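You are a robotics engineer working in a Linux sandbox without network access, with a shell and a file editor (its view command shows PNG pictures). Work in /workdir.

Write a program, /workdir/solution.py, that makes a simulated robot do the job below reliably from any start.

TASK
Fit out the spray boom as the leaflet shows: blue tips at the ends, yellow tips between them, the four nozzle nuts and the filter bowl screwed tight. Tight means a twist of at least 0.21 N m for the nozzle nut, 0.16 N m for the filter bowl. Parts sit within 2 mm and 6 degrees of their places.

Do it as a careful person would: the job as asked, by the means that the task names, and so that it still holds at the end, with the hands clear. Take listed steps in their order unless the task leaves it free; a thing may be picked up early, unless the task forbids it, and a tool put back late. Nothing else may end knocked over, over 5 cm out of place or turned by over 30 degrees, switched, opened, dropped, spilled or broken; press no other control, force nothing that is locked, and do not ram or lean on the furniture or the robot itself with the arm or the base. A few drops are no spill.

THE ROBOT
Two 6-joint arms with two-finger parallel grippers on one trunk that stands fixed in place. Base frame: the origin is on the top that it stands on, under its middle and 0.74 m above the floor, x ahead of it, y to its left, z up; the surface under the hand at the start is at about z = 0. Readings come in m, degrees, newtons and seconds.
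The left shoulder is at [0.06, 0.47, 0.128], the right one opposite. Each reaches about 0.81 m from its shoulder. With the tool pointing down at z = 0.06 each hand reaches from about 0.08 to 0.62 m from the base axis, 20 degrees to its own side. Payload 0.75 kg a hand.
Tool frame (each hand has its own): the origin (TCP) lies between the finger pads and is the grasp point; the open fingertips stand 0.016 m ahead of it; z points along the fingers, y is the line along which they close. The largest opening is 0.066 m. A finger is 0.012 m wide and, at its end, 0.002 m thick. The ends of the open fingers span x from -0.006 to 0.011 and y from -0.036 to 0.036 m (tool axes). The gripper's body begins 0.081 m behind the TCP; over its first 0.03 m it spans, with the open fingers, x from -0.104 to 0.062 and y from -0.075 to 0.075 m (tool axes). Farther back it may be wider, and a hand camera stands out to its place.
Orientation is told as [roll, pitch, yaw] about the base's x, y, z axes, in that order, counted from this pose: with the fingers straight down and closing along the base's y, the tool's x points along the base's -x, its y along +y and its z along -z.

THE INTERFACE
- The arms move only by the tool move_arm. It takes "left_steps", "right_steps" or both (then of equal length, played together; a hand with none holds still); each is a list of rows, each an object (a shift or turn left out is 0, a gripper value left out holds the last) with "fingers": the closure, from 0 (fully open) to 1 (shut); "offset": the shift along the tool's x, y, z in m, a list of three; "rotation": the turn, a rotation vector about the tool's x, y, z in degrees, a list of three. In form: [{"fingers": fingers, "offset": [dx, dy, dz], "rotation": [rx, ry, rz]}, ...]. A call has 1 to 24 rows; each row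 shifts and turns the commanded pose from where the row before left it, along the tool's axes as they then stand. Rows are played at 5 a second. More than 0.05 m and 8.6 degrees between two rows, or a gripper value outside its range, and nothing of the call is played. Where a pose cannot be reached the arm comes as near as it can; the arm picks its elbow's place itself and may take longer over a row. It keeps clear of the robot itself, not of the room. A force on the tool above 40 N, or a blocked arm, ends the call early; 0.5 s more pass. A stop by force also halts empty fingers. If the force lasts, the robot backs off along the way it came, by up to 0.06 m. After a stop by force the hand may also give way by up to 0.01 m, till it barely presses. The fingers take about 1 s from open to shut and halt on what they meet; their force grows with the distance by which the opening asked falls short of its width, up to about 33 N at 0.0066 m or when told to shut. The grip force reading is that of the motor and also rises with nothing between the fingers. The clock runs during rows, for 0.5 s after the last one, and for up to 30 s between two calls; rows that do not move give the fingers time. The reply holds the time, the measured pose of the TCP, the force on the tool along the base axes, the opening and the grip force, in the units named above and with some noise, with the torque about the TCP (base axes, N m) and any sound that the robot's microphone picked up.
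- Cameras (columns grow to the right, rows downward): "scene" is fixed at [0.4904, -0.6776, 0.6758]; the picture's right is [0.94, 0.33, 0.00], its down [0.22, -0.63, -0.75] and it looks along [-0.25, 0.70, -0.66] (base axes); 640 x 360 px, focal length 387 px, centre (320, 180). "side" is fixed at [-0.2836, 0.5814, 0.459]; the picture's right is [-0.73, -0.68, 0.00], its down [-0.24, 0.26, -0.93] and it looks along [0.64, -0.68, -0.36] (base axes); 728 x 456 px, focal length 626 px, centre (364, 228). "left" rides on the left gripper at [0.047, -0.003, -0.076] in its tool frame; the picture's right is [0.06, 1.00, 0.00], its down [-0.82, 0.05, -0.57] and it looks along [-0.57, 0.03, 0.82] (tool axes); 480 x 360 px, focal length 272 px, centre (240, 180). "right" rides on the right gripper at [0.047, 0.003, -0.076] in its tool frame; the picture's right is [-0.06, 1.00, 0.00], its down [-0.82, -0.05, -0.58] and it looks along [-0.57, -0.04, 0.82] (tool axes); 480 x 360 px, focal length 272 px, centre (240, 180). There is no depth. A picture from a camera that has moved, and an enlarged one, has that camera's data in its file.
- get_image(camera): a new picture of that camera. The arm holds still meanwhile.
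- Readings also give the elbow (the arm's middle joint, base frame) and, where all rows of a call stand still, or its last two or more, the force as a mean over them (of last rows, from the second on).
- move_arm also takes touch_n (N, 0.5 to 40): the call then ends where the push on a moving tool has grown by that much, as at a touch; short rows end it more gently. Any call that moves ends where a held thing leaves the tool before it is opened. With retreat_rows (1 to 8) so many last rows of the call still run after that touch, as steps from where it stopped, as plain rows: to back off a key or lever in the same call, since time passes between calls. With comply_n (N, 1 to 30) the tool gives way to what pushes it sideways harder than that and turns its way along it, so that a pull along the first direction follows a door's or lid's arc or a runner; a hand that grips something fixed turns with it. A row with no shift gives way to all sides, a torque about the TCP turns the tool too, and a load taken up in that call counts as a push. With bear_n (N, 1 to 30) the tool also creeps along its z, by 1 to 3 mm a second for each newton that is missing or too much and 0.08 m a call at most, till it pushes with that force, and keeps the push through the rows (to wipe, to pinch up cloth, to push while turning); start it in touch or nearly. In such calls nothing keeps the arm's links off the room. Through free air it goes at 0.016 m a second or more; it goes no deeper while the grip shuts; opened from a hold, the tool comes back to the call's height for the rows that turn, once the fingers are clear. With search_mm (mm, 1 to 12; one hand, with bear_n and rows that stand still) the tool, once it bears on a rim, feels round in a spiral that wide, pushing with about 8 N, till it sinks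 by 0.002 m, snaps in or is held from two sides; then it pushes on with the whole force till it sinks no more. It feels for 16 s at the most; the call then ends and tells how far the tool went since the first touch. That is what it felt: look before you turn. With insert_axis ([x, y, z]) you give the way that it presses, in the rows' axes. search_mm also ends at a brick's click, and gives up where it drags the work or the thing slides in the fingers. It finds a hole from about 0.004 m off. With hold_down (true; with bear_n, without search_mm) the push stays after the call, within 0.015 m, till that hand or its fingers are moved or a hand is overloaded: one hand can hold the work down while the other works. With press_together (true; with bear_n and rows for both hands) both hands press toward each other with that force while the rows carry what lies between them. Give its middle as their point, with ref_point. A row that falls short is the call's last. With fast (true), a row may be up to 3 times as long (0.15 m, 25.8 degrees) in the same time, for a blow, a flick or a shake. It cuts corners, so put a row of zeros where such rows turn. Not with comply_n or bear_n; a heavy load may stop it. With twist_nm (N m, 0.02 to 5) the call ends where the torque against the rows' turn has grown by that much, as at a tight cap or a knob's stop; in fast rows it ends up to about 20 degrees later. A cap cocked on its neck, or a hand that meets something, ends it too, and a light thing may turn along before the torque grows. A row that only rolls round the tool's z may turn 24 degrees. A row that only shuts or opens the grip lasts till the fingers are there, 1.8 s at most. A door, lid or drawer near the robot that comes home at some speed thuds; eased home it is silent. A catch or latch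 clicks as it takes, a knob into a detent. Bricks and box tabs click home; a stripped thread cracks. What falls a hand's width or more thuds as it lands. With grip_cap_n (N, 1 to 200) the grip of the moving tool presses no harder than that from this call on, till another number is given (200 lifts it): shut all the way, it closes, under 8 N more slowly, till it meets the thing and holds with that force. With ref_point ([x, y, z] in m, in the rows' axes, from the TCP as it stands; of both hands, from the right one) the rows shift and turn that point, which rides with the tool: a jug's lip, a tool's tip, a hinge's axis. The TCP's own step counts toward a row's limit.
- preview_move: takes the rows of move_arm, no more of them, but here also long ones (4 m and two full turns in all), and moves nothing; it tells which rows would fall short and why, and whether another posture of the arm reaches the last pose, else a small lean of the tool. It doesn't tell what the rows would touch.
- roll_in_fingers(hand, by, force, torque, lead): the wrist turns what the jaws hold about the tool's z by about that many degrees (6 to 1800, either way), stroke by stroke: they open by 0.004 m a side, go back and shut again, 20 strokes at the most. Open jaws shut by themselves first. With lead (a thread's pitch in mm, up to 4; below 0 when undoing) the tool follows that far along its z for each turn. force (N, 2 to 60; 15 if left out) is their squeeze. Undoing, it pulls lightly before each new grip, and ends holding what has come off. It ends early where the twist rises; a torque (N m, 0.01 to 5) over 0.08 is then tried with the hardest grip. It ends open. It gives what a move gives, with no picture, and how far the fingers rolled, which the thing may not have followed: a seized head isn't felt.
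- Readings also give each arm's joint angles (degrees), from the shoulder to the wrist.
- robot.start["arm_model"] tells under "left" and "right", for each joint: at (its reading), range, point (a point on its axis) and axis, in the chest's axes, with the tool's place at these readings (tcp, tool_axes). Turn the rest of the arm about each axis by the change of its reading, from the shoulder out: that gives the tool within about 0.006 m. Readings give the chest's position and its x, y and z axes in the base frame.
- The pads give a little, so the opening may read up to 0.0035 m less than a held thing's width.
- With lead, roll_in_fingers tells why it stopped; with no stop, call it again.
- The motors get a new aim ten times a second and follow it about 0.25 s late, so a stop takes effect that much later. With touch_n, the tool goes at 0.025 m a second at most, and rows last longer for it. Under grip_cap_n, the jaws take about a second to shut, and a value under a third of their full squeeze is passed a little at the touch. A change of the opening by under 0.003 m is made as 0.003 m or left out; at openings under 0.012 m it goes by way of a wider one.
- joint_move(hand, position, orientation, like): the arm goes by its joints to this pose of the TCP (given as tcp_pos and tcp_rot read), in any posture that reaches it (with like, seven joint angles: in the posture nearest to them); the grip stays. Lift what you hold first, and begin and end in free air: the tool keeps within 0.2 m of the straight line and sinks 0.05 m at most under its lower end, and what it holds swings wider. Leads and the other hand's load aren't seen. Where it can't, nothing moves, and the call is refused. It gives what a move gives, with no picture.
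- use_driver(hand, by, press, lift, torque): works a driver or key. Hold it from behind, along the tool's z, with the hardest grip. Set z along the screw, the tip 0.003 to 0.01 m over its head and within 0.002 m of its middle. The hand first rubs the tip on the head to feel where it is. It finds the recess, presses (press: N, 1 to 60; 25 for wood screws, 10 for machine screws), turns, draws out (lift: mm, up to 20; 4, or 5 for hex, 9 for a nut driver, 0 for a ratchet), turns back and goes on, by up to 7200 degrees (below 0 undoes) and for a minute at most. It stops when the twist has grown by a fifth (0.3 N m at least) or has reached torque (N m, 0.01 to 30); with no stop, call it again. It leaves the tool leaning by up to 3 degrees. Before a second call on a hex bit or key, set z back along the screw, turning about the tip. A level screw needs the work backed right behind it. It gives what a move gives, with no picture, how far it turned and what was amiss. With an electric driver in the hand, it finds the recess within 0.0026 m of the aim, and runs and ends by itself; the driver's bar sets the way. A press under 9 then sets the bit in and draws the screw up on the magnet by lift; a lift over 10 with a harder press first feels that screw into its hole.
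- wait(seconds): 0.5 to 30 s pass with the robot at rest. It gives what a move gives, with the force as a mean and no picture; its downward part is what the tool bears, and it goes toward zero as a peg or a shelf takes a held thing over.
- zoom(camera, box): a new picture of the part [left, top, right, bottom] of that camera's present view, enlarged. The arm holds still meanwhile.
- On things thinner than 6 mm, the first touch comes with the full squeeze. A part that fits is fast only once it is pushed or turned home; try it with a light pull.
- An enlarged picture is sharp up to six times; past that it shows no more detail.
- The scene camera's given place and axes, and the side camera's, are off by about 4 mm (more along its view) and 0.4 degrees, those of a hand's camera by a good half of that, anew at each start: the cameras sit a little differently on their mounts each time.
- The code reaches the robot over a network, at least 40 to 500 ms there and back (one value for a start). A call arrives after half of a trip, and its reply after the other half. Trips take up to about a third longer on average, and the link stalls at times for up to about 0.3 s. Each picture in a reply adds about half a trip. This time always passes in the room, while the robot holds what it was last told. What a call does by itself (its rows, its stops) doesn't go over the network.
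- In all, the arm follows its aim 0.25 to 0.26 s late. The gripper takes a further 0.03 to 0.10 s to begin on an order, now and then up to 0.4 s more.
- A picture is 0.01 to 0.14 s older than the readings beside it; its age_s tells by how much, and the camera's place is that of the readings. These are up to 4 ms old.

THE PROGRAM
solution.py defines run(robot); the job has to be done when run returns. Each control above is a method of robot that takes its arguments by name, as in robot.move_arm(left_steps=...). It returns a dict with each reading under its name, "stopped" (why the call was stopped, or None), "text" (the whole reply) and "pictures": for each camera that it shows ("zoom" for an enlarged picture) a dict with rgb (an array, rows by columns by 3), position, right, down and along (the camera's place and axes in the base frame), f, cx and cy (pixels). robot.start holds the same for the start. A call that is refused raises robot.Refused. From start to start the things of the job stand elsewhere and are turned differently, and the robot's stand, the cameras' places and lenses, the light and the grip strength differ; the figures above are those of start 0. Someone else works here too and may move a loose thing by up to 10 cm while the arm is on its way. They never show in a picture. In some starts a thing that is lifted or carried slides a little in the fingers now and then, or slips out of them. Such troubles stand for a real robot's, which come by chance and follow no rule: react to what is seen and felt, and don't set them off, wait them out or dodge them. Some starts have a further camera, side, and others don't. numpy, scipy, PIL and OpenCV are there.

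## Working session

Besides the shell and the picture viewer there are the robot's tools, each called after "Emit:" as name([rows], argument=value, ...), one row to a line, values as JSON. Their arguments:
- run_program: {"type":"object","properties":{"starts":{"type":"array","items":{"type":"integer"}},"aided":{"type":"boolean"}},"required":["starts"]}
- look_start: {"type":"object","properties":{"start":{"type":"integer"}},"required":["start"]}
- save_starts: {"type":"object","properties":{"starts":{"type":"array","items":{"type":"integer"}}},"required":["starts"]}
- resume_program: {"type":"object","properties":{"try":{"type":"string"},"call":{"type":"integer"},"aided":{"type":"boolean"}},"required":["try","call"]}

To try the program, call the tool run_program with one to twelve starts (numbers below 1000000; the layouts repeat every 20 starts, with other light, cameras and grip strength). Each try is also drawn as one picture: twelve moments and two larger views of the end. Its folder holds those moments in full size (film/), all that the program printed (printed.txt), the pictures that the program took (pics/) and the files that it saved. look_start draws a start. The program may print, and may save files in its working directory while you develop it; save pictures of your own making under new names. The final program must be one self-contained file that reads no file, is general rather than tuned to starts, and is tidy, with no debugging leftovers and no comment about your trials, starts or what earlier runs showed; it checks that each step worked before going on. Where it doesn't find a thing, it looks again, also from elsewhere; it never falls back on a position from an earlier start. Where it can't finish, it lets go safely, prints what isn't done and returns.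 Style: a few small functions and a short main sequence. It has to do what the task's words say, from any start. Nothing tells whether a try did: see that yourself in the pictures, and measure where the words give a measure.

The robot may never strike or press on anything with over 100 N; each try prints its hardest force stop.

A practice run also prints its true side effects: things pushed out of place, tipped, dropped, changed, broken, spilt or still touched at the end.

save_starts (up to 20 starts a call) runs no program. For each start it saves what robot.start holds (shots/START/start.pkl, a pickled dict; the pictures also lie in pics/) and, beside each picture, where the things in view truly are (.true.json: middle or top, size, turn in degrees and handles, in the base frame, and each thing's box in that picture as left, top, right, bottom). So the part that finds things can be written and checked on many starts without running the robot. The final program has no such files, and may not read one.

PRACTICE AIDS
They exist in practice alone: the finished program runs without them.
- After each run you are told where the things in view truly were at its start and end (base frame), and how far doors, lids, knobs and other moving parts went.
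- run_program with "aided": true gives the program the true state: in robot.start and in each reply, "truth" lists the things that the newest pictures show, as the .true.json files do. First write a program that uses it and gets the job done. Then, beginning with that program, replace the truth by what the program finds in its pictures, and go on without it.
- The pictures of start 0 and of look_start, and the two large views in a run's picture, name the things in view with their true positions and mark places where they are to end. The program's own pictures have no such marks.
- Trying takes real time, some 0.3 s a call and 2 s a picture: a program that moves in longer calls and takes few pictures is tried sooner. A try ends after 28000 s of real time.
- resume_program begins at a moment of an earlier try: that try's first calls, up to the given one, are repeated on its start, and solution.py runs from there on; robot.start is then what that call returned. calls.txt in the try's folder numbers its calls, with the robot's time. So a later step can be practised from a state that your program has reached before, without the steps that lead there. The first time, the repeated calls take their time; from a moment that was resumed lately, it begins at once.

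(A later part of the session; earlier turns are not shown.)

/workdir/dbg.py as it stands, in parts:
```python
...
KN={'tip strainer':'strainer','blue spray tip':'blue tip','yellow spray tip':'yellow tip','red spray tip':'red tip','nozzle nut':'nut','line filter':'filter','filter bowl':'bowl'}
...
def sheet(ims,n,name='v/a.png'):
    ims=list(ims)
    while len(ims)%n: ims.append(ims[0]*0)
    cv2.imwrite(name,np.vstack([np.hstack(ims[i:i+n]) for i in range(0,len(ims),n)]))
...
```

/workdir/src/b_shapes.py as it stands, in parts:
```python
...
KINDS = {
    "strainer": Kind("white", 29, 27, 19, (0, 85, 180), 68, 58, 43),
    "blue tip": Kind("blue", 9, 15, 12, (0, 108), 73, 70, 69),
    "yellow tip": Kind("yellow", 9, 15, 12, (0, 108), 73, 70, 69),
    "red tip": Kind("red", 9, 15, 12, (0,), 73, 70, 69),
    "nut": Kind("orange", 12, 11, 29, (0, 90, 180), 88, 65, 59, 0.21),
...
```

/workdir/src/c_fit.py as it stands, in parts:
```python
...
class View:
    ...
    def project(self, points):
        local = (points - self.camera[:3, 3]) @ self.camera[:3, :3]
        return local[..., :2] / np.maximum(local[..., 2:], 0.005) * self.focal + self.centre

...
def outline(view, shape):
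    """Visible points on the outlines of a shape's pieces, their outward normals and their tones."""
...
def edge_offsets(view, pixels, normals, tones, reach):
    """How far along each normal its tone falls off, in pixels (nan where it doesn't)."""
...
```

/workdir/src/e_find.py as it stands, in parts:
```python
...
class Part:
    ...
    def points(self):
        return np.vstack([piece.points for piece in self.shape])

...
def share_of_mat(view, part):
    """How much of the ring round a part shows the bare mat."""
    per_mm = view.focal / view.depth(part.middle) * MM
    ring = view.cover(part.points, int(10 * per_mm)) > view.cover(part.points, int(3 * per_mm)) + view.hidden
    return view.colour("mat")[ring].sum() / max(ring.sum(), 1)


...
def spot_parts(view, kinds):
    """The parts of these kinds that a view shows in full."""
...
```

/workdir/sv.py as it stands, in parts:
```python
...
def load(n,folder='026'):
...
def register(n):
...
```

View /workdir/v/a.png

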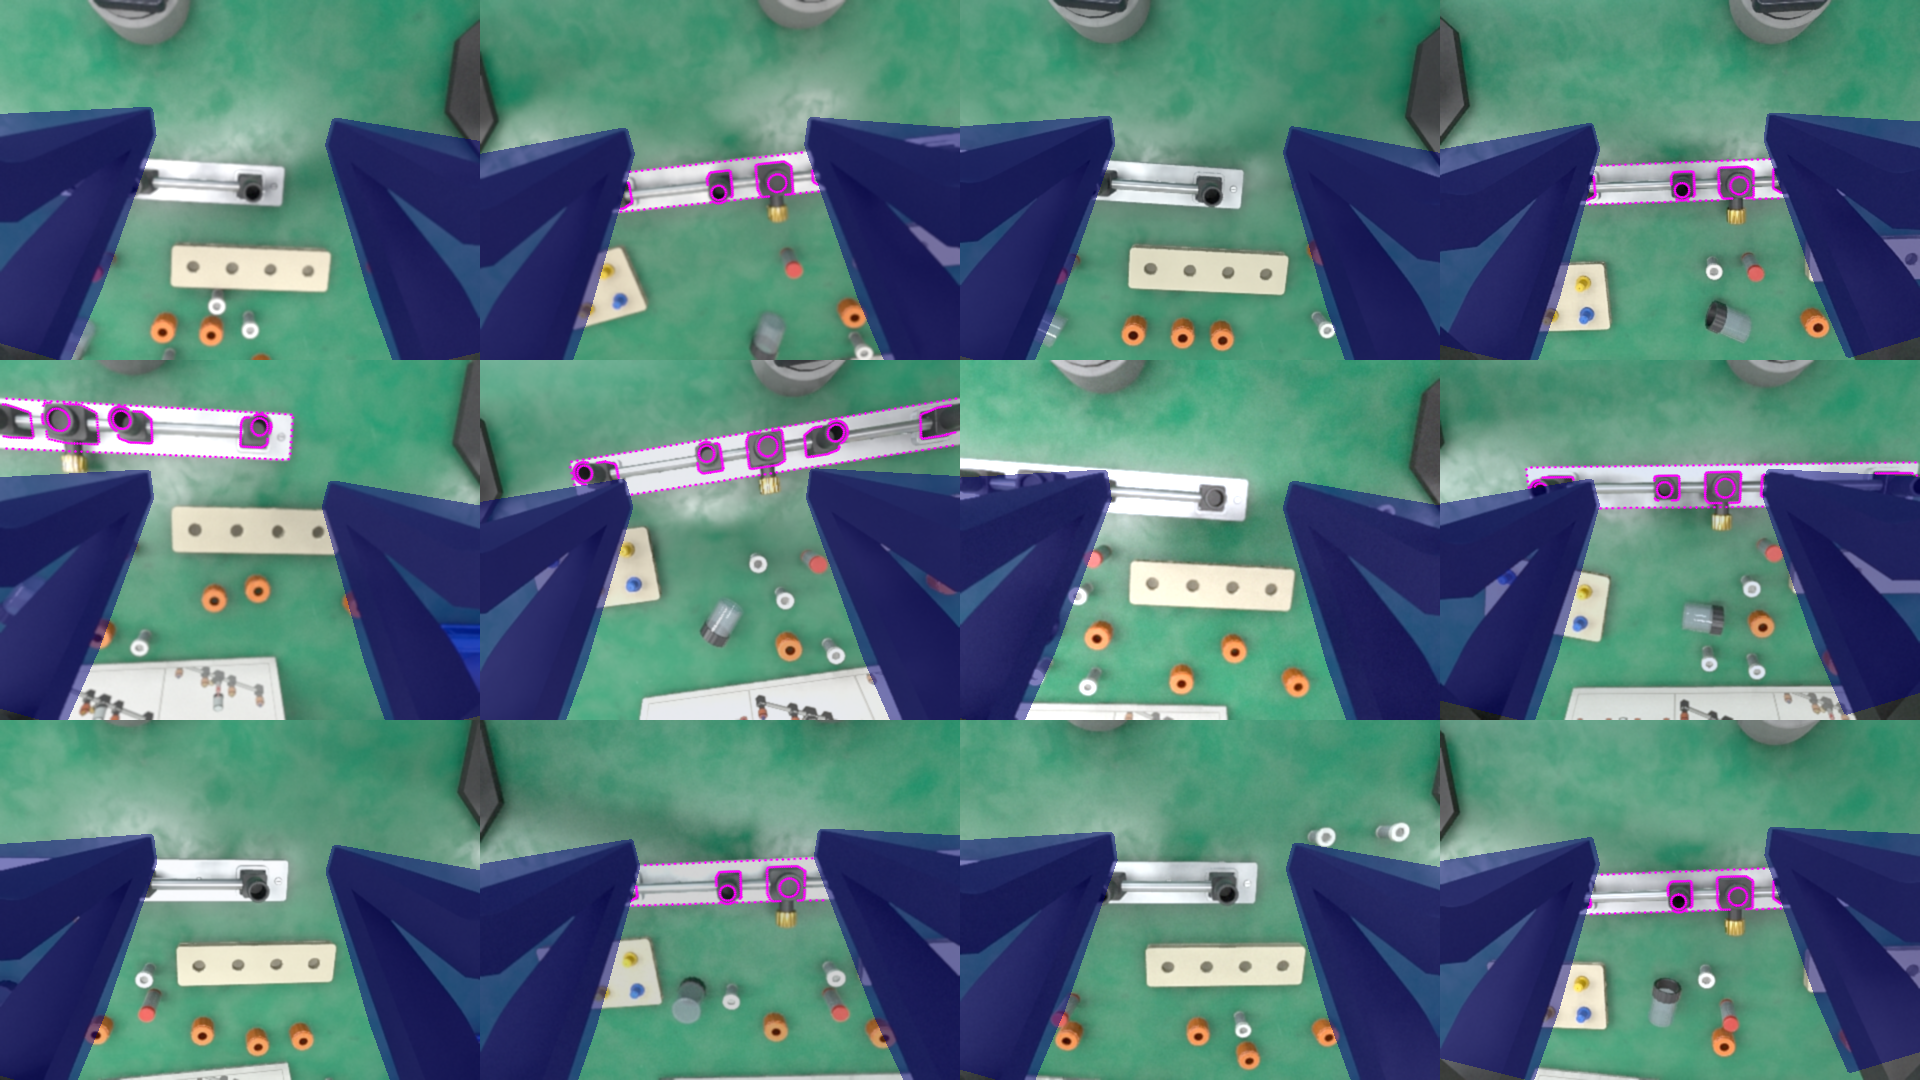

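```bash
cd /workdir && cat > sp.py <<'EOF'
from sv import *
from multiprocessing import Pool
def one(n):
    views,st=register(n); T=[t for t in st['truth'] if t['name'] in KN]
    m,out,_=pickle.load(open(glob.glob(f'runs/0*_start{n}/survey.pkl')[-1],'rb'))
    for o in out:
        for t in o['truth']:
            if t['name'] in KN and not any(norm(np.array(t['centre'])-u['centre'])<.005 for u in T): T.append(t)
    res=[]; t0=time.time()
    for i,v in enumerate(views):
        for p in spot_parts(v,KINDS):
            c=p.points.mean(0); t=min(T,key=lambda t:norm(c[:2]-t['centre'][:2])); d=norm(c[:2]-t['centre'][:2])
            ok=d<.02 and KN[t['name']]==p.kind
            res.append(dict(n=n,i=i,p=p,ok=ok,d=d,t=t,mat=share_of_mat(v,p),px=v.project(p.middle)))
    return n,res,T,time.time()-t0
if __name__=='__main__':
    R=Pool(2).map(one,eval(sys.argv[1])); pickle.dump(R,open('v/sp.pkl','wb'))
    for k in KINDS:
        tr=[r for _,res,_,_ in R for r in res if r['p'].kind==k and r['ok']]; fa=[r for _,res,_,_ in R for r in res if r['p'].kind==k and not r['ok']]
        best=[max([r['p'].merit for r in res if r['ok'] and r['t'] is t],default=0) for _,res,T,_ in R for t in T if KN[t['name']]==k]
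        print(k,'true',len(tr),np.percentile([r['p'].merit for r in tr],[0,5,25,50]),'best per part',np.sort(best)[:4],'err',np.percentile([r['d']*1000 for r in tr],[50,95,100]),'wrong tilt',sum(abs(r['p'].tilt-r['t']['tilt'])>30 for r in tr))
        print('    false',len(fa),[(round(float(r['p'].merit),2),round(float(r['mat']),1)) for r in sorted(fa,key=lambda r:-r['p'].merit)[:10]])
    print([round(r[3]) for r in R])
EOF
python3 sp.py "range(100,110)"
```

```text
strainer true 91 [0.12 0.66 0.8  0.86] best per part [0.   0.79 0.81 0.81] err [ 3.74 16.04 19.56] wrong tilt 4
    false 1756 [(0.87, 1.0), (0.64, 0.6), (0.58, 0.8), (0.55, 0.6), (0.54, 0.6), (0.5, 0.5), (0.5, 0.5), (0.48, 0.4), (0.48, 0.4), (0.47, 0.6)]
blue tip true 54 [0.51 0.59 0.72 0.76] best per part [0.66 0.7  0.73 0.74] err [ 5.38 11.31 15.13] wrong tilt 0
    false 146 [(0.47, 0.5), (0.4, 0.5), (0.39, 0.5), (0.39, 0.5), (0.39, 0.5), (0.38, 0.4), (0.37, 0.5), (0.37, 0.5), (0.34, 0.5), (0.34, 0.5)]
yellow tip true 56 [0.36 0.45 0.59 0.76] best per part [0.39 0.47 0.59 0.73] err [ 5.04 11.54 13.83] wrong tilt 0
    false 16 [(0.62, 0.7), (0.61, 0.6), (0.61, 0.8), (0.59, 0.8), (0.57, 0.8), (0.56, 0.7), (0.45, 0.8), (0.43, 0.7), (0.39, 0.0), (0.27, 0.0)]
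red tip true 49 [0.38 0.42 0.57 0.69] best per part [0.45 0.49 0.52 0.58] err [ 5.97 11.7  14.1 ] wrong tilt 0
    false 76 [(0.71, 0.9), (0.67, 0.9), (0.67, 0.9), (0.67, 0.9), (0.66, 0.9), (0.65, 0.9), (0.65, 0.9), (0.64, 1.0), (0.61, 0.8), (0.61, 0.9)]
nut true 108 [0.25 0.41 0.6  0.66] best per part [0.57 0.58 0.58 0.61] err [ 4.25 16.01 18.04] wrong tilt 13
    false 27 [(0.88, 1.0), (0.88, 1.0), (0.73, 0.0), (0.7, 0.0), (0.64, 0.0), (0.33, 0.0), (0.28, 0.0), (0.26, 0.0), (0.25, 0.0), (0.25, 0.0)]
filter true 20 [0.18 0.2  0.47 0.57] best per part [0.2  0.48 0.53 0.64] err [ 1.5  15.62 16.14] wrong tilt 2
    false 100 [(0.76, 0.0), (0.72, 0.0), (0.67, 0.0), (0.63, 0.0), (0.61, 0.0), (0.59, 0.0), (0.59, 0.0), (0.56, 0.0), (0.39, 0.0), (0.38, 0.0)]
bowl true 21 [0.15 0.16 0.32 0.44] best per part [0.38 0.41 0.44 0.75] err [ 4.16 10.44 11.43] wrong tilt 6
    false 260 [(0.38, 0.5), (0.27, 0.9), (0.26, 0.6), (0.26, 0.3), (0.24, 1.0), (0.23, 0.5), (0.23, 0.9), (0.23, 0.8), (0.22, 0.9), (0.22, 0.3)]
[15, 17, 18, 20, 15, 16, 21, 17, 18, 21]
```

```bash
cd /workdir && cat > sq.py <<'EOF'
from sv import *
import sp
R=pickle.load(open('v/sp.pkl','rb')); V={}
def crop(r):
    if r['n'] not in V: V[r['n']]=register(r['n'])[0]
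    v=V[r['n']][r['i']]; s=4; im=cv2.resize(np.clip(v.rgb[:,:,::-1],0,255).astype(np.uint8),None,fx=s,fy=s,interpolation=cv2.INTER_CUBIC)
    P,N,T=outline(v,r['p'].shape); px=v.project(P)
    if len(P):
        off=edge_offsets(v,px,N,T,2.)
        for u,o in zip(px,off): cv2.circle(im,tuple(np.round(u*s-.5).astype(int)),1,(255,0,255) if abs(o)<1 else (0,255,255),-1)
    im=cv2.copyMakeBorder(im,200,200,200,200,0); c=(v.project(r['p'].points.mean(0))*s).astype(int).clip(0,[1919,1439])+200
    im=im[c[1]-96:c[1]+96,c[0]-96:c[0]+96].copy(); cv2.putText(im,f"{r['n']}.{r['i']} {r['p'].kind[:4]} {r['p'].merit:.2f} t{r['p'].tilt:.0f}",(2,12),0,.42,(255,255,255),1); return im
A=[r for _,res,_,_ in R for r in res]
def row(k,ok=True,key=lambda r:r['p'].merit,skip=1):
    L=sorted([r for r in A if r['p'].kind==k and r['ok']==ok],key=key if ok else lambda r:-r['p'].merit)[::skip][:10]; L=[crop(r) for r in L]; return L+[L[0]*0]*(10-len(L))
sheet(eval(sys.argv[1]),10)
EOF
python3 sq.py "row('bowl')+row('bowl',key=lambda r:-r['p'].merit)+row('filter',skip=2)+row('nut',skip=4)+row('yellow tip',skip=2)+row('strainer')"
```

```text
(no output)
```

View /workdir/v/a.png

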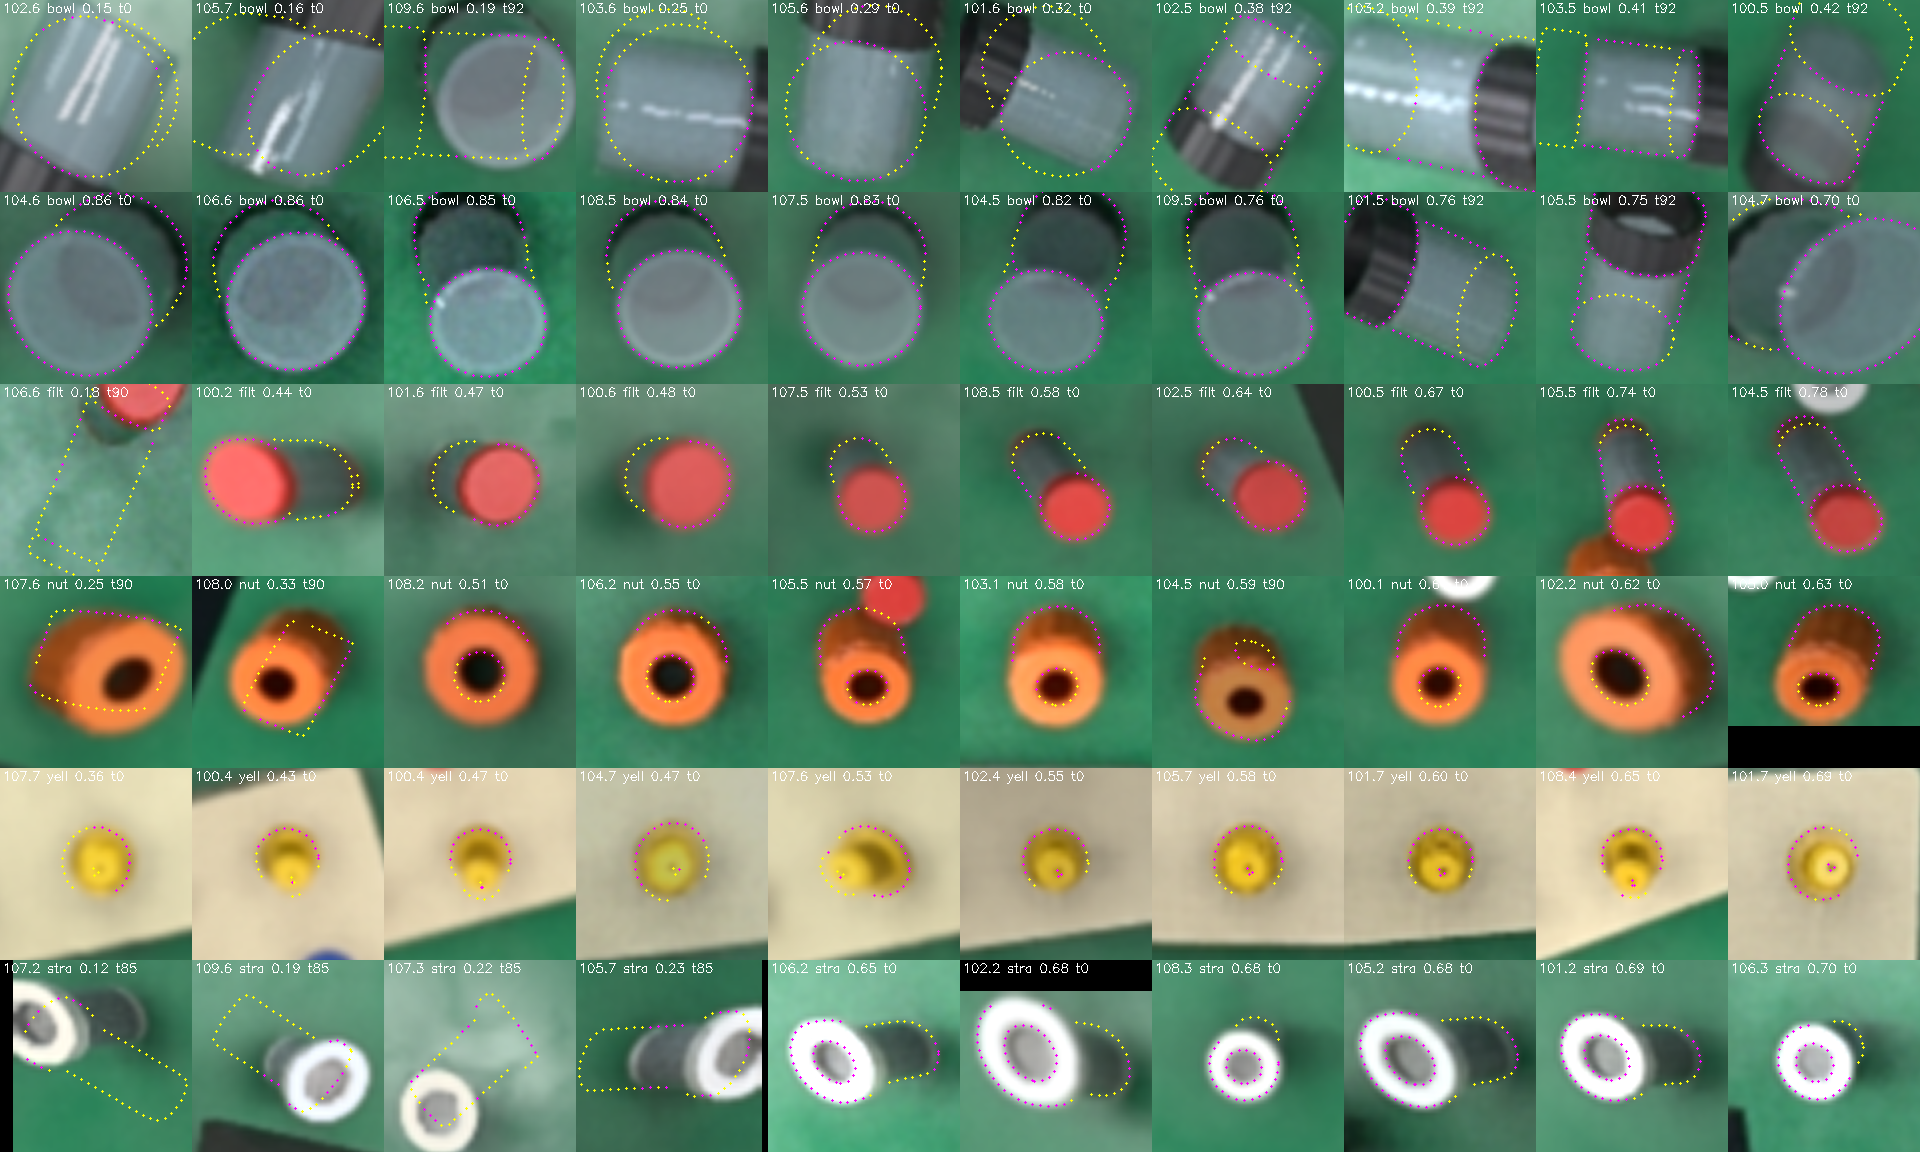

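```bash
cd /workdir && ls && wc -l src/* exp/* && cat src/a_geometry.py src/b_shapes.py src/c_fit.py
```

```text
bias.pkl
build.py
cams0.pkl
dbg.py
dev.py
exp
f1.py
f2.py
f3.py
f4.py
f5.py
f6.py
f7.py
f8.py
fitdev.py
kin.py
lay.py
pics
rect.py
runs
shots
solution.py
sp.py
sq.py
src
start0
sv.py
t1.py
tile.py
v
   75 src/a_geometry.py
   87 src/b_shapes.py
  182 src/c_fit.py
  161 src/d_arm.py
   98 src/e_find.py
   97 exp/common.py
   21 exp/e1.py
   19 exp/e2.py
   24 exp/e3.py
   18 exp/e4.py
   12 exp/e5.py
   16 exp/e6.py
   15 exp/e7.py
   25 exp/e8.py
   20 exp/s1.py
  870 total
"""Fit out the spray boom: strainers, tips, nuts, line filter and bowl, in the leaflet's order.

The arms' readings are too coarse for these fits, so all fine work is steered by the hand
cameras: outlines of the boom, the parts and the fingertips are fitted to the pictures' edges.
Lengths are in metres, except in the tables of shapes, which are in millimetres.
"""
from collections import namedtuple
from dataclasses import dataclass

import cv2
import numpy as np
from numpy.linalg import inv, norm
from scipy.ndimage import map_coordinates
from scipy.spatial.transform import Rotation

MM = 0.001
DEG = np.pi / 180
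UP = np.array([0.0, 0.0, 1.0])
POINTING_DOWN = np.diag([-1.0, 1.0, -1.0])


class Trouble(Exception):
    """A step did not work out."""


# ---------------------------------------------------------------- geometry

def pose(position=(0, 0, 0), axes=np.eye(3)):
    frame = np.eye(4)
    frame[:3, :3], frame[:3, 3] = axes, position
    return frame


def turn(vector):
    return cv2.Rodrigues(np.asarray(vector, float))[0]


def turn_vector(axes):
    return Rotation.from_matrix(axes).as_rotvec()


def carry(frame, points):
    return np.asarray(points) @ frame[:3, :3].T + frame[:3, 3]


def nudged(frame, change, pivot=None):
    """The frame shifted by change[:3] and turned by change[3:] about the pivot."""
    pivot = frame[:3, 3] if pivot is None else pivot
    spin = turn(change[3:])
    return pose(pivot + change[:3] - spin @ pivot, spin) @ frame


def gap(frame, goal):
    """The shift and the turn that take the frame to the goal."""
    return np.r_[goal[:3, 3] - frame[:3, 3], turn_vector(goal[:3, :3] @ frame[:3, :3].T)]


def raised(frame, height):
    return pose(height * UP) @ frame


def unit(vector):
    return vector / np.maximum(norm(vector, axis=-1, keepdims=True), 1e-12)


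def swing(start, end):
    """The least turn that takes one direction to another."""
    axis = np.cross(start, end)
    return turn(unit(axis) * np.arctan2(norm(axis), start @ end))


def angle_between(a, b):
    return np.arccos(np.clip(unit(a) @ unit(b), -1, 1))


# ---------------------------------------------------------------- shapes

# A convex piece of a thing, with the tone that is stronger inside its outline than outside.
# A mark is a flat patch that shows only from the side that its normal points to.
Piece = namedtuple("Piece", "tone points normal", defaults=[None])


def lathe(*profile, y=0):
    a = np.arange(36) * 10 * DEG
    return MM * np.vstack([np.c_[r * np.cos(a), y + r * np.sin(a), z + 0 * a] for r, z in profile])


def block(half_x, half_y, heights, corner, y=0):
    a = (np.arange(20) + 0.5) * 18 * DEG
    rim = np.c_[np.cos(a), np.sin(a)]
    rim = np.sign(rim) * (np.array([half_x, half_y]) - corner) + corner * rim + [0, y]
    return MM * np.vstack([np.c_[rim, z + 0 * a] for z in heights])


def placed(shape, frame):
    return [Piece(p.tone, carry(frame, p.points), None if p.normal is None else frame[:3, :3] @ p.normal)
            for p in shape]


def tip_shape(tone):
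    return [Piece(tone, lathe((4.2, 0), (4.7, 0.5), (4.7, 4))),
            Piece(tone, lathe((9.5, 4), (9.5, 6.5))),
            Piece(tone, lathe((6, 6.5), (6, 17.4), (4.3, 19))),
            Piece("hole", lathe((0.9, 19)), UP)]


SHAPES = {
    "strainer": [Piece("white", lathe((6.5, 0), (7, 0.5), (7, 26))),
                 Piece("white", lathe((9.5, 26), (9.5, 30))),
                 Piece("hole", lathe((5, 29)), UP)],
    "blue tip": tip_shape("blue"),
    "yellow tip": tip_shape("yellow"),
    "red tip": tip_shape("red"),
    "nut": [Piece("red", lathe((14.2, 0), (14.2, 17))),
            Piece("red", lathe((13.75, 17), (13.75, 19.3), (13, 20))),
            Piece("hole", lathe((6.5, 20)), UP),
            Piece("hole", lathe((10.8, 0)), -UP)],
    "filter": [Piece("red", lathe((8.5, 0), (9, 0.5), (9, 4.5))),
               Piece("grey", lathe((9, 4.5), (9, 36))),
               Piece("red", lathe((9, 36), (9, 41), (8, 42)))],
    "bowl": [Piece("grey", lathe((16.5, 13), (16.5, 46))),
             Piece("dark", lathe((17.6, 0), (17.6, 13))),
             Piece("white", lathe((16.5, 46), (16.5, 47.8), (15.3, 49)))],
}

# colour, eye: the colour that gives a part away, and the height on its axis at which it shows.
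# pinch, width: the height at which the pads take it, and its width there.
# tilts: the angles between its axis and the vertical at which it can rest on the table.
# meets, enters, home: its foot's heights where it meets the boom, is guided by it, and is fitted.
# tight: the twist that it needs in N m, if it is screwed on.
Kind = namedtuple("Kind", "colour eye pinch width tilts meets enters home tight", defaults=[0])
KINDS = {
    "strainer": Kind("white", 29, 27, 19, (0, 85, 180), 68, 58, 43),
    "blue tip": Kind("blue", 9, 15, 12, (0, 108), 73, 70, 69),
    "yellow tip": Kind("yellow", 9, 15, 12, (0, 108), 73, 70, 69),
    "red tip": Kind("red", 9, 15, 12, (0,), 73, 70, 69),
    "nut": Kind("orange", 12, 11, 29, (0, 90, 180), 88, 65, 59, 0.21),
    "filter": Kind("red", 40, 34, 18, (0, 90), 52, 45, 44),
    "bowl": Kind("glass", 38, 35, 33, (0, 92, 180), 86, 48, 41, 0.16),
}

# The boom's frame lies on the table under the filter neck, with y along the pipe
# and x toward the brass inlet.
STEMS = (-180, -60, 60, 180)
INLET = np.array([35, 0, 27]) * MM
PLATE = [Piece("white", np.vstack([block(24, half, [10], 4) for half in range(225, 0, -20)]))]
BOOM = ([Piece("dark", block(12.65, 12.65, [10.4 if abs(y) < 100 else 18, 39.8], 2.5, y)) for y in STEMS]
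        + [Piece("dark", block(16, 17.5, [10.4, 39.8], 3))]
        + [Piece("dark", lathe((13.5, 40), (13.5, 51), (12.5, 52))), Piece("hole", lathe((9.3, 50.8)), UP)]
        + [Piece("dark", lathe((10.5, 40), (10.5, 67), (9.5, 68), y=y)) for y in STEMS]
        + [Piece("hole", lathe((7.3, 66.9), y=y), UP) for y in STEMS])

# Corners of one finger in the tool's frame, with y counted from its pad.
FINGERTIP = MM * np.array([[8.64, 0.03, 16.44], [-1.13, -0.1, 16.06], [8.64, 1.64, 16.44], [-1.13, 1.64, 16.06],
                           [14.68, 14.97, -14], [-12.12, 3.05, -14]])
FINGER_ROOT = MM * np.array([[20, 3, -35], [20, 26, -35], [-20, 26, -35], [-20, 3, -35], [25, 70, -50], [-25, 5, -50]])


def finger_pair(corners, opening):
    return [(corners + [0, opening / 2, 0]) * [1, side, 1] for side in (-1, 1)]


# ---------------------------------------------------------------- fitting outlines to pictures

TONES = {
    "red": lambda r, g, b: (r - g) / 70,
    "grey": lambda r, g, b: ((r + b) / 2 - g) / 35,
    "blue": lambda r, g, b: (b - (r + g) / 2) / 90,
    "yellow": lambda r, g, b: ((r + g) / 2 - b) / 90,
    "white": lambda r, g, b: r / 90,
    "dark": lambda r, g, b: -np.minimum(np.maximum(g, b), 120) / 60,
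    "hole": lambda r, g, b: -1.5 * np.log((r + g + b) / 3 + 12),
}
COLOURS = {
    "mat": lambda r, g, b: (g > 1.12 * r + 4) & (g > 1.07 * b + 2),
    "orange": lambda r, g, b: (r > 1.45 * g + 10) & (g > 1.3 * b),
    "red": lambda r, g, b: (r > 1.45 * g + 10) & (g < 1.3 * b),
    "yellow": lambda r, g, b: (g > 1.45 * b + 15) & (r > 0.95 * g) & (r < 1.45 * g + 10),
    "blue": lambda r, g, b: (b > 1.15 * g + 10) & (b > 1.3 * r + 10),
    "white": lambda r, g, b: np.clip((np.minimum(r, b) - 120) / 70, 0, 1.5),
    "glass": lambda r, g, b: (b > 1.05 * r) & (b > 0.9 * g) & (b < 1.2 * g) & (g > 55) & (r < 170),
}


def white_balance(picture):
    """The gains that give the green mat its usual tint and brightness."""
    r, g, b = picture["rgb"].reshape(-1, 3).T.astype(float)
    mat = (g > 1.8 * r) & (g > 1.15 * b) & (g > 35)
    if mat.sum() < 1000:
        return np.ones(3)
    cast = np.median(b[mat] / g[mat]) / 0.72
    return np.array([cast ** 0.6, 1, 1 / cast]) * 120 / np.median(g[mat])


class View:
    """A picture, its camera's pose, and the part of it that the fingers hide."""

    def __init__(self, picture, camera, gains):
        self.rgb = cv2.GaussianBlur((picture["rgb"] * gains).astype(np.float32), (0, 0), 0.7)
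        self.camera = camera
        self.focal, self.centre = picture["f"], np.array([picture["cx"], picture["cy"]])
        self.hidden = np.zeros(self.rgb.shape[:2], np.uint8)
        self.tones = {}

    def tone(self, name):
        if name not in self.tones:
            self.tones[name] = TONES[name](*self.rgb.transpose(2, 0, 1))
        return self.tones[name]

    def colour(self, name):
        return COLOURS[name](*self.rgb.transpose(2, 0, 1)) * (1 - self.hidden).astype(np.float32)

    def depth(self, points):
        return (points - self.camera[:3, 3]) @ self.camera[:3, 2]

    def project(self, points):
        local = (points - self.camera[:3, 3]) @ self.camera[:3, :3]
        return local[..., :2] / np.maximum(local[..., 2:], 0.005) * self.focal + self.centre

    def on_level(self, pixels, height):
        """Where the rays through these pixels meet a level plane."""
        flat = (np.asarray(pixels, float) - self.centre) / self.focal
        rays = flat @ self.camera[:3, :2].T + self.camera[:3, 2]
        return self.camera[:3, 3] + rays * (height - self.camera[2, 3]) / np.minimum(rays[..., 2:], -0.05)

    def cover(self, points, margin=0):
        """Mask of the convex hull of the points."""
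        mask = np.zeros_like(self.hidden)
        hull = cv2.convexHull(np.round(8 * (self.project(points) - 0.5)).astype(np.int32))
        cv2.fillConvexPoly(mask, hull, 1, shift=3)
        if margin:
            cv2.polylines(mask, [hull], True, 1, 2 * margin, shift=3)
        return mask

    def hide(self, points):
        self.hidden |= self.cover(points, int(self.focal / 130))

    def shows(self, pixels, border=3):
        height, width = self.hidden.shape
        inside = (pixels >= border).all(-1) & (pixels < [width - border, height - border]).all(-1)
        columns, rows = np.where(inside[..., None], pixels, 0).astype(int).T
        return inside & (self.hidden[rows, columns] == 0).T

    def sample(self, image, pixels):
        return map_coordinates(image, [pixels[..., 1] - 0.5, pixels[..., 0] - 0.5], order=1, mode="nearest")


def outline(view, shape):
    """Visible points on the outlines of a shape's pieces, their outward normals and their tones."""
    hulls = []
    for piece in shape:
        points = piece.points[view.depth(piece.points) > 0.02]
        facing = piece.normal is None or unit(view.camera[:3, 3] - piece.points[0]) @ piece.normal > 0.4
        if len(points) > 2 and facing:
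            pixels = view.project(points)
            order = cv2.convexHull(pixels.astype(np.float32), returnPoints=False)[:, 0]
            sides = np.roll(pixels[order], -1, 0) - pixels[order]
            hulls.append((piece, points[order], pixels[order], sides, unit(sides[:, ::-1] * [1, -1])))
    found = [(np.zeros((0, 3)), np.zeros((0, 2)), np.zeros(0, "U6"))]
    for n, (piece, corners, _, sides, normals) in enumerate(hulls):
        ends = np.r_[0, np.cumsum(norm(sides, axis=1))]
        at = np.interp(np.arange(0, ends[-1], np.clip(ends[-1] / 60, 2, 6)), ends, np.arange(len(ends)))
        side, share = np.minimum(at.astype(int), len(corners) - 1), at[:, None] % 1
        points = corners[side] * (1 - share) + np.roll(corners, -1, 0)[side] * share
        pixels = view.project(points)
        keep = view.shows(pixels)
        for m, (other, _, other_pixels, _, other_normals) in enumerate(hulls):
            merges = other.tone == piece.tone and piece.normal is None
            if m != n and other.normal is None and (merges or m > n) and keep.any():
                keep &= (pixels @ other_normals.T - (other_pixels * other_normals).sum(1)).max(1) > 1.5
        found.append((points[keep], normals[side[keep]], np.full(keep.sum(), piece.tone, "U6")))
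    return [np.concatenate(column) for column in zip(*found)]


def edge_offsets(view, pixels, normals, tones, reach):
    """How far along each normal its tone falls off, in pixels (nan where it doesn't)."""
    steps = np.arange(-reach - 1, reach + 1.01, 0.5)
    profiles = np.zeros((len(pixels), len(steps)))
    for name in set(tones):
        mine = tones == name
        profiles[mine] = view.sample(view.tone(name), pixels[mine, None] + steps[:, None] * normals[mine, None])
    fall, steps = profiles[:, :-4] - profiles[:, 4:], steps[2:-2]
    before, peak, after = fall[:, :-2], fall[:, 1:-1], fall[:, 2:]
    merit = np.where((peak >= before) & (peak > after) & (peak > 0.1), np.sqrt(np.abs(peak)), 0)
    best = np.arange(len(pixels)), np.argmax(merit * np.exp(-0.5 * (steps[1:-1] / reach) ** 2), axis=1)
    bend = np.minimum(before[best] - 2 * peak[best] + after[best], -1e-6)
    return np.where(merit[best] > 0, steps[1:-1][best[1]] + 0.25 * (before[best] - after[best]) / bend, np.nan)


Fit = namedtuple("Fit", "frame score count")


def fit_edges(views, edges, frame, spread, reach, pivot=None):
    """Move a frame till its edges lie on the pictures' edges.

    edges(view, frame) lists them; spread says how far each shift and turn about the pivot is
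    likely to go; reach is how far the first search for edges goes. The score is the share of
    edge points that found their match.
    """
    pivot = frame[:3, 3] if pivot is None else pivot
    spread, change, matched = np.asarray(spread, float), np.zeros(6), [np.zeros(0)]
    for step in range(9):
        now, normal, target, matched = nudged(frame, change, pivot), np.eye(6), -change / (spread + 1e-12), []
        for view in views:
            points, normals, tones = edges(view, now)
            if len(points) < 6:
                matched.append(np.zeros(1))
                continue
            pixels = view.project(points)
            per_metre = view.focal / np.median(view.depth(points))
            close = max(1.0, 0.3 * MM * per_metre)
            search = max(2 * close, reach * per_metre * 0.62 ** step)
            offsets = edge_offsets(view, pixels, normals, tones, search)
            matched.append(np.abs(offsets) < close)
            weights = np.nan_to_num(1 / (1 + (3 * offsets / search) ** 2)) / (0.7 * search) ** 2
            arms = points - pivot - change[:3]
            motions = [np.broadcast_to(e, arms.shape) for e in np.eye(3)] + [np.cross(e, arms) for e in np.eye(3)]
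            slopes = np.array([((view.project(points + 1e-5 * m) - pixels) * normals).sum(1) for m in motions])
            slopes *= 1e5 * spread[:, None]
            normal += slopes * weights @ slopes.T
            target += slopes * weights @ np.nan_to_num(offsets)
        change = change + spread * np.linalg.solve(normal, target)
    matched = np.concatenate(matched)
    return Fit(nudged(frame, change, pivot), matched.mean(), int(matched.sum()))


def fit_shape(views, shape, frame, spread, reach, pivot=None):
    return fit_edges(views, lambda view, now: outline(view, placed(shape, now)), frame, spread, reach, pivot)


def finger_edges(view, tool, opening):
    """Points, normals and tones of the fingertips' outlines."""
    points, normals = [], []
    for side, corners in zip((-1, 1), finger_pair(FINGERTIP, opening)):
        corners = carry(tool, corners)
        for a, b, count in ((4, 2, 20), (2, 0, 3), (0, 1, 16), (1, 5, 20)):
            points.append(np.linspace(corners[a], corners[b], count + 4)[2:-2])
            along = unit(view.project(corners[b]) - view.project(corners[a]))
            normals.append(np.tile(side * along[::-1] * [-1, 1], (count, 1)))
    points, normals = np.vstack(points), np.vstack(normals)
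    keep = view.shows(view.project(points))
    return points[keep], normals[keep], np.full(keep.sum(), "dark")
```

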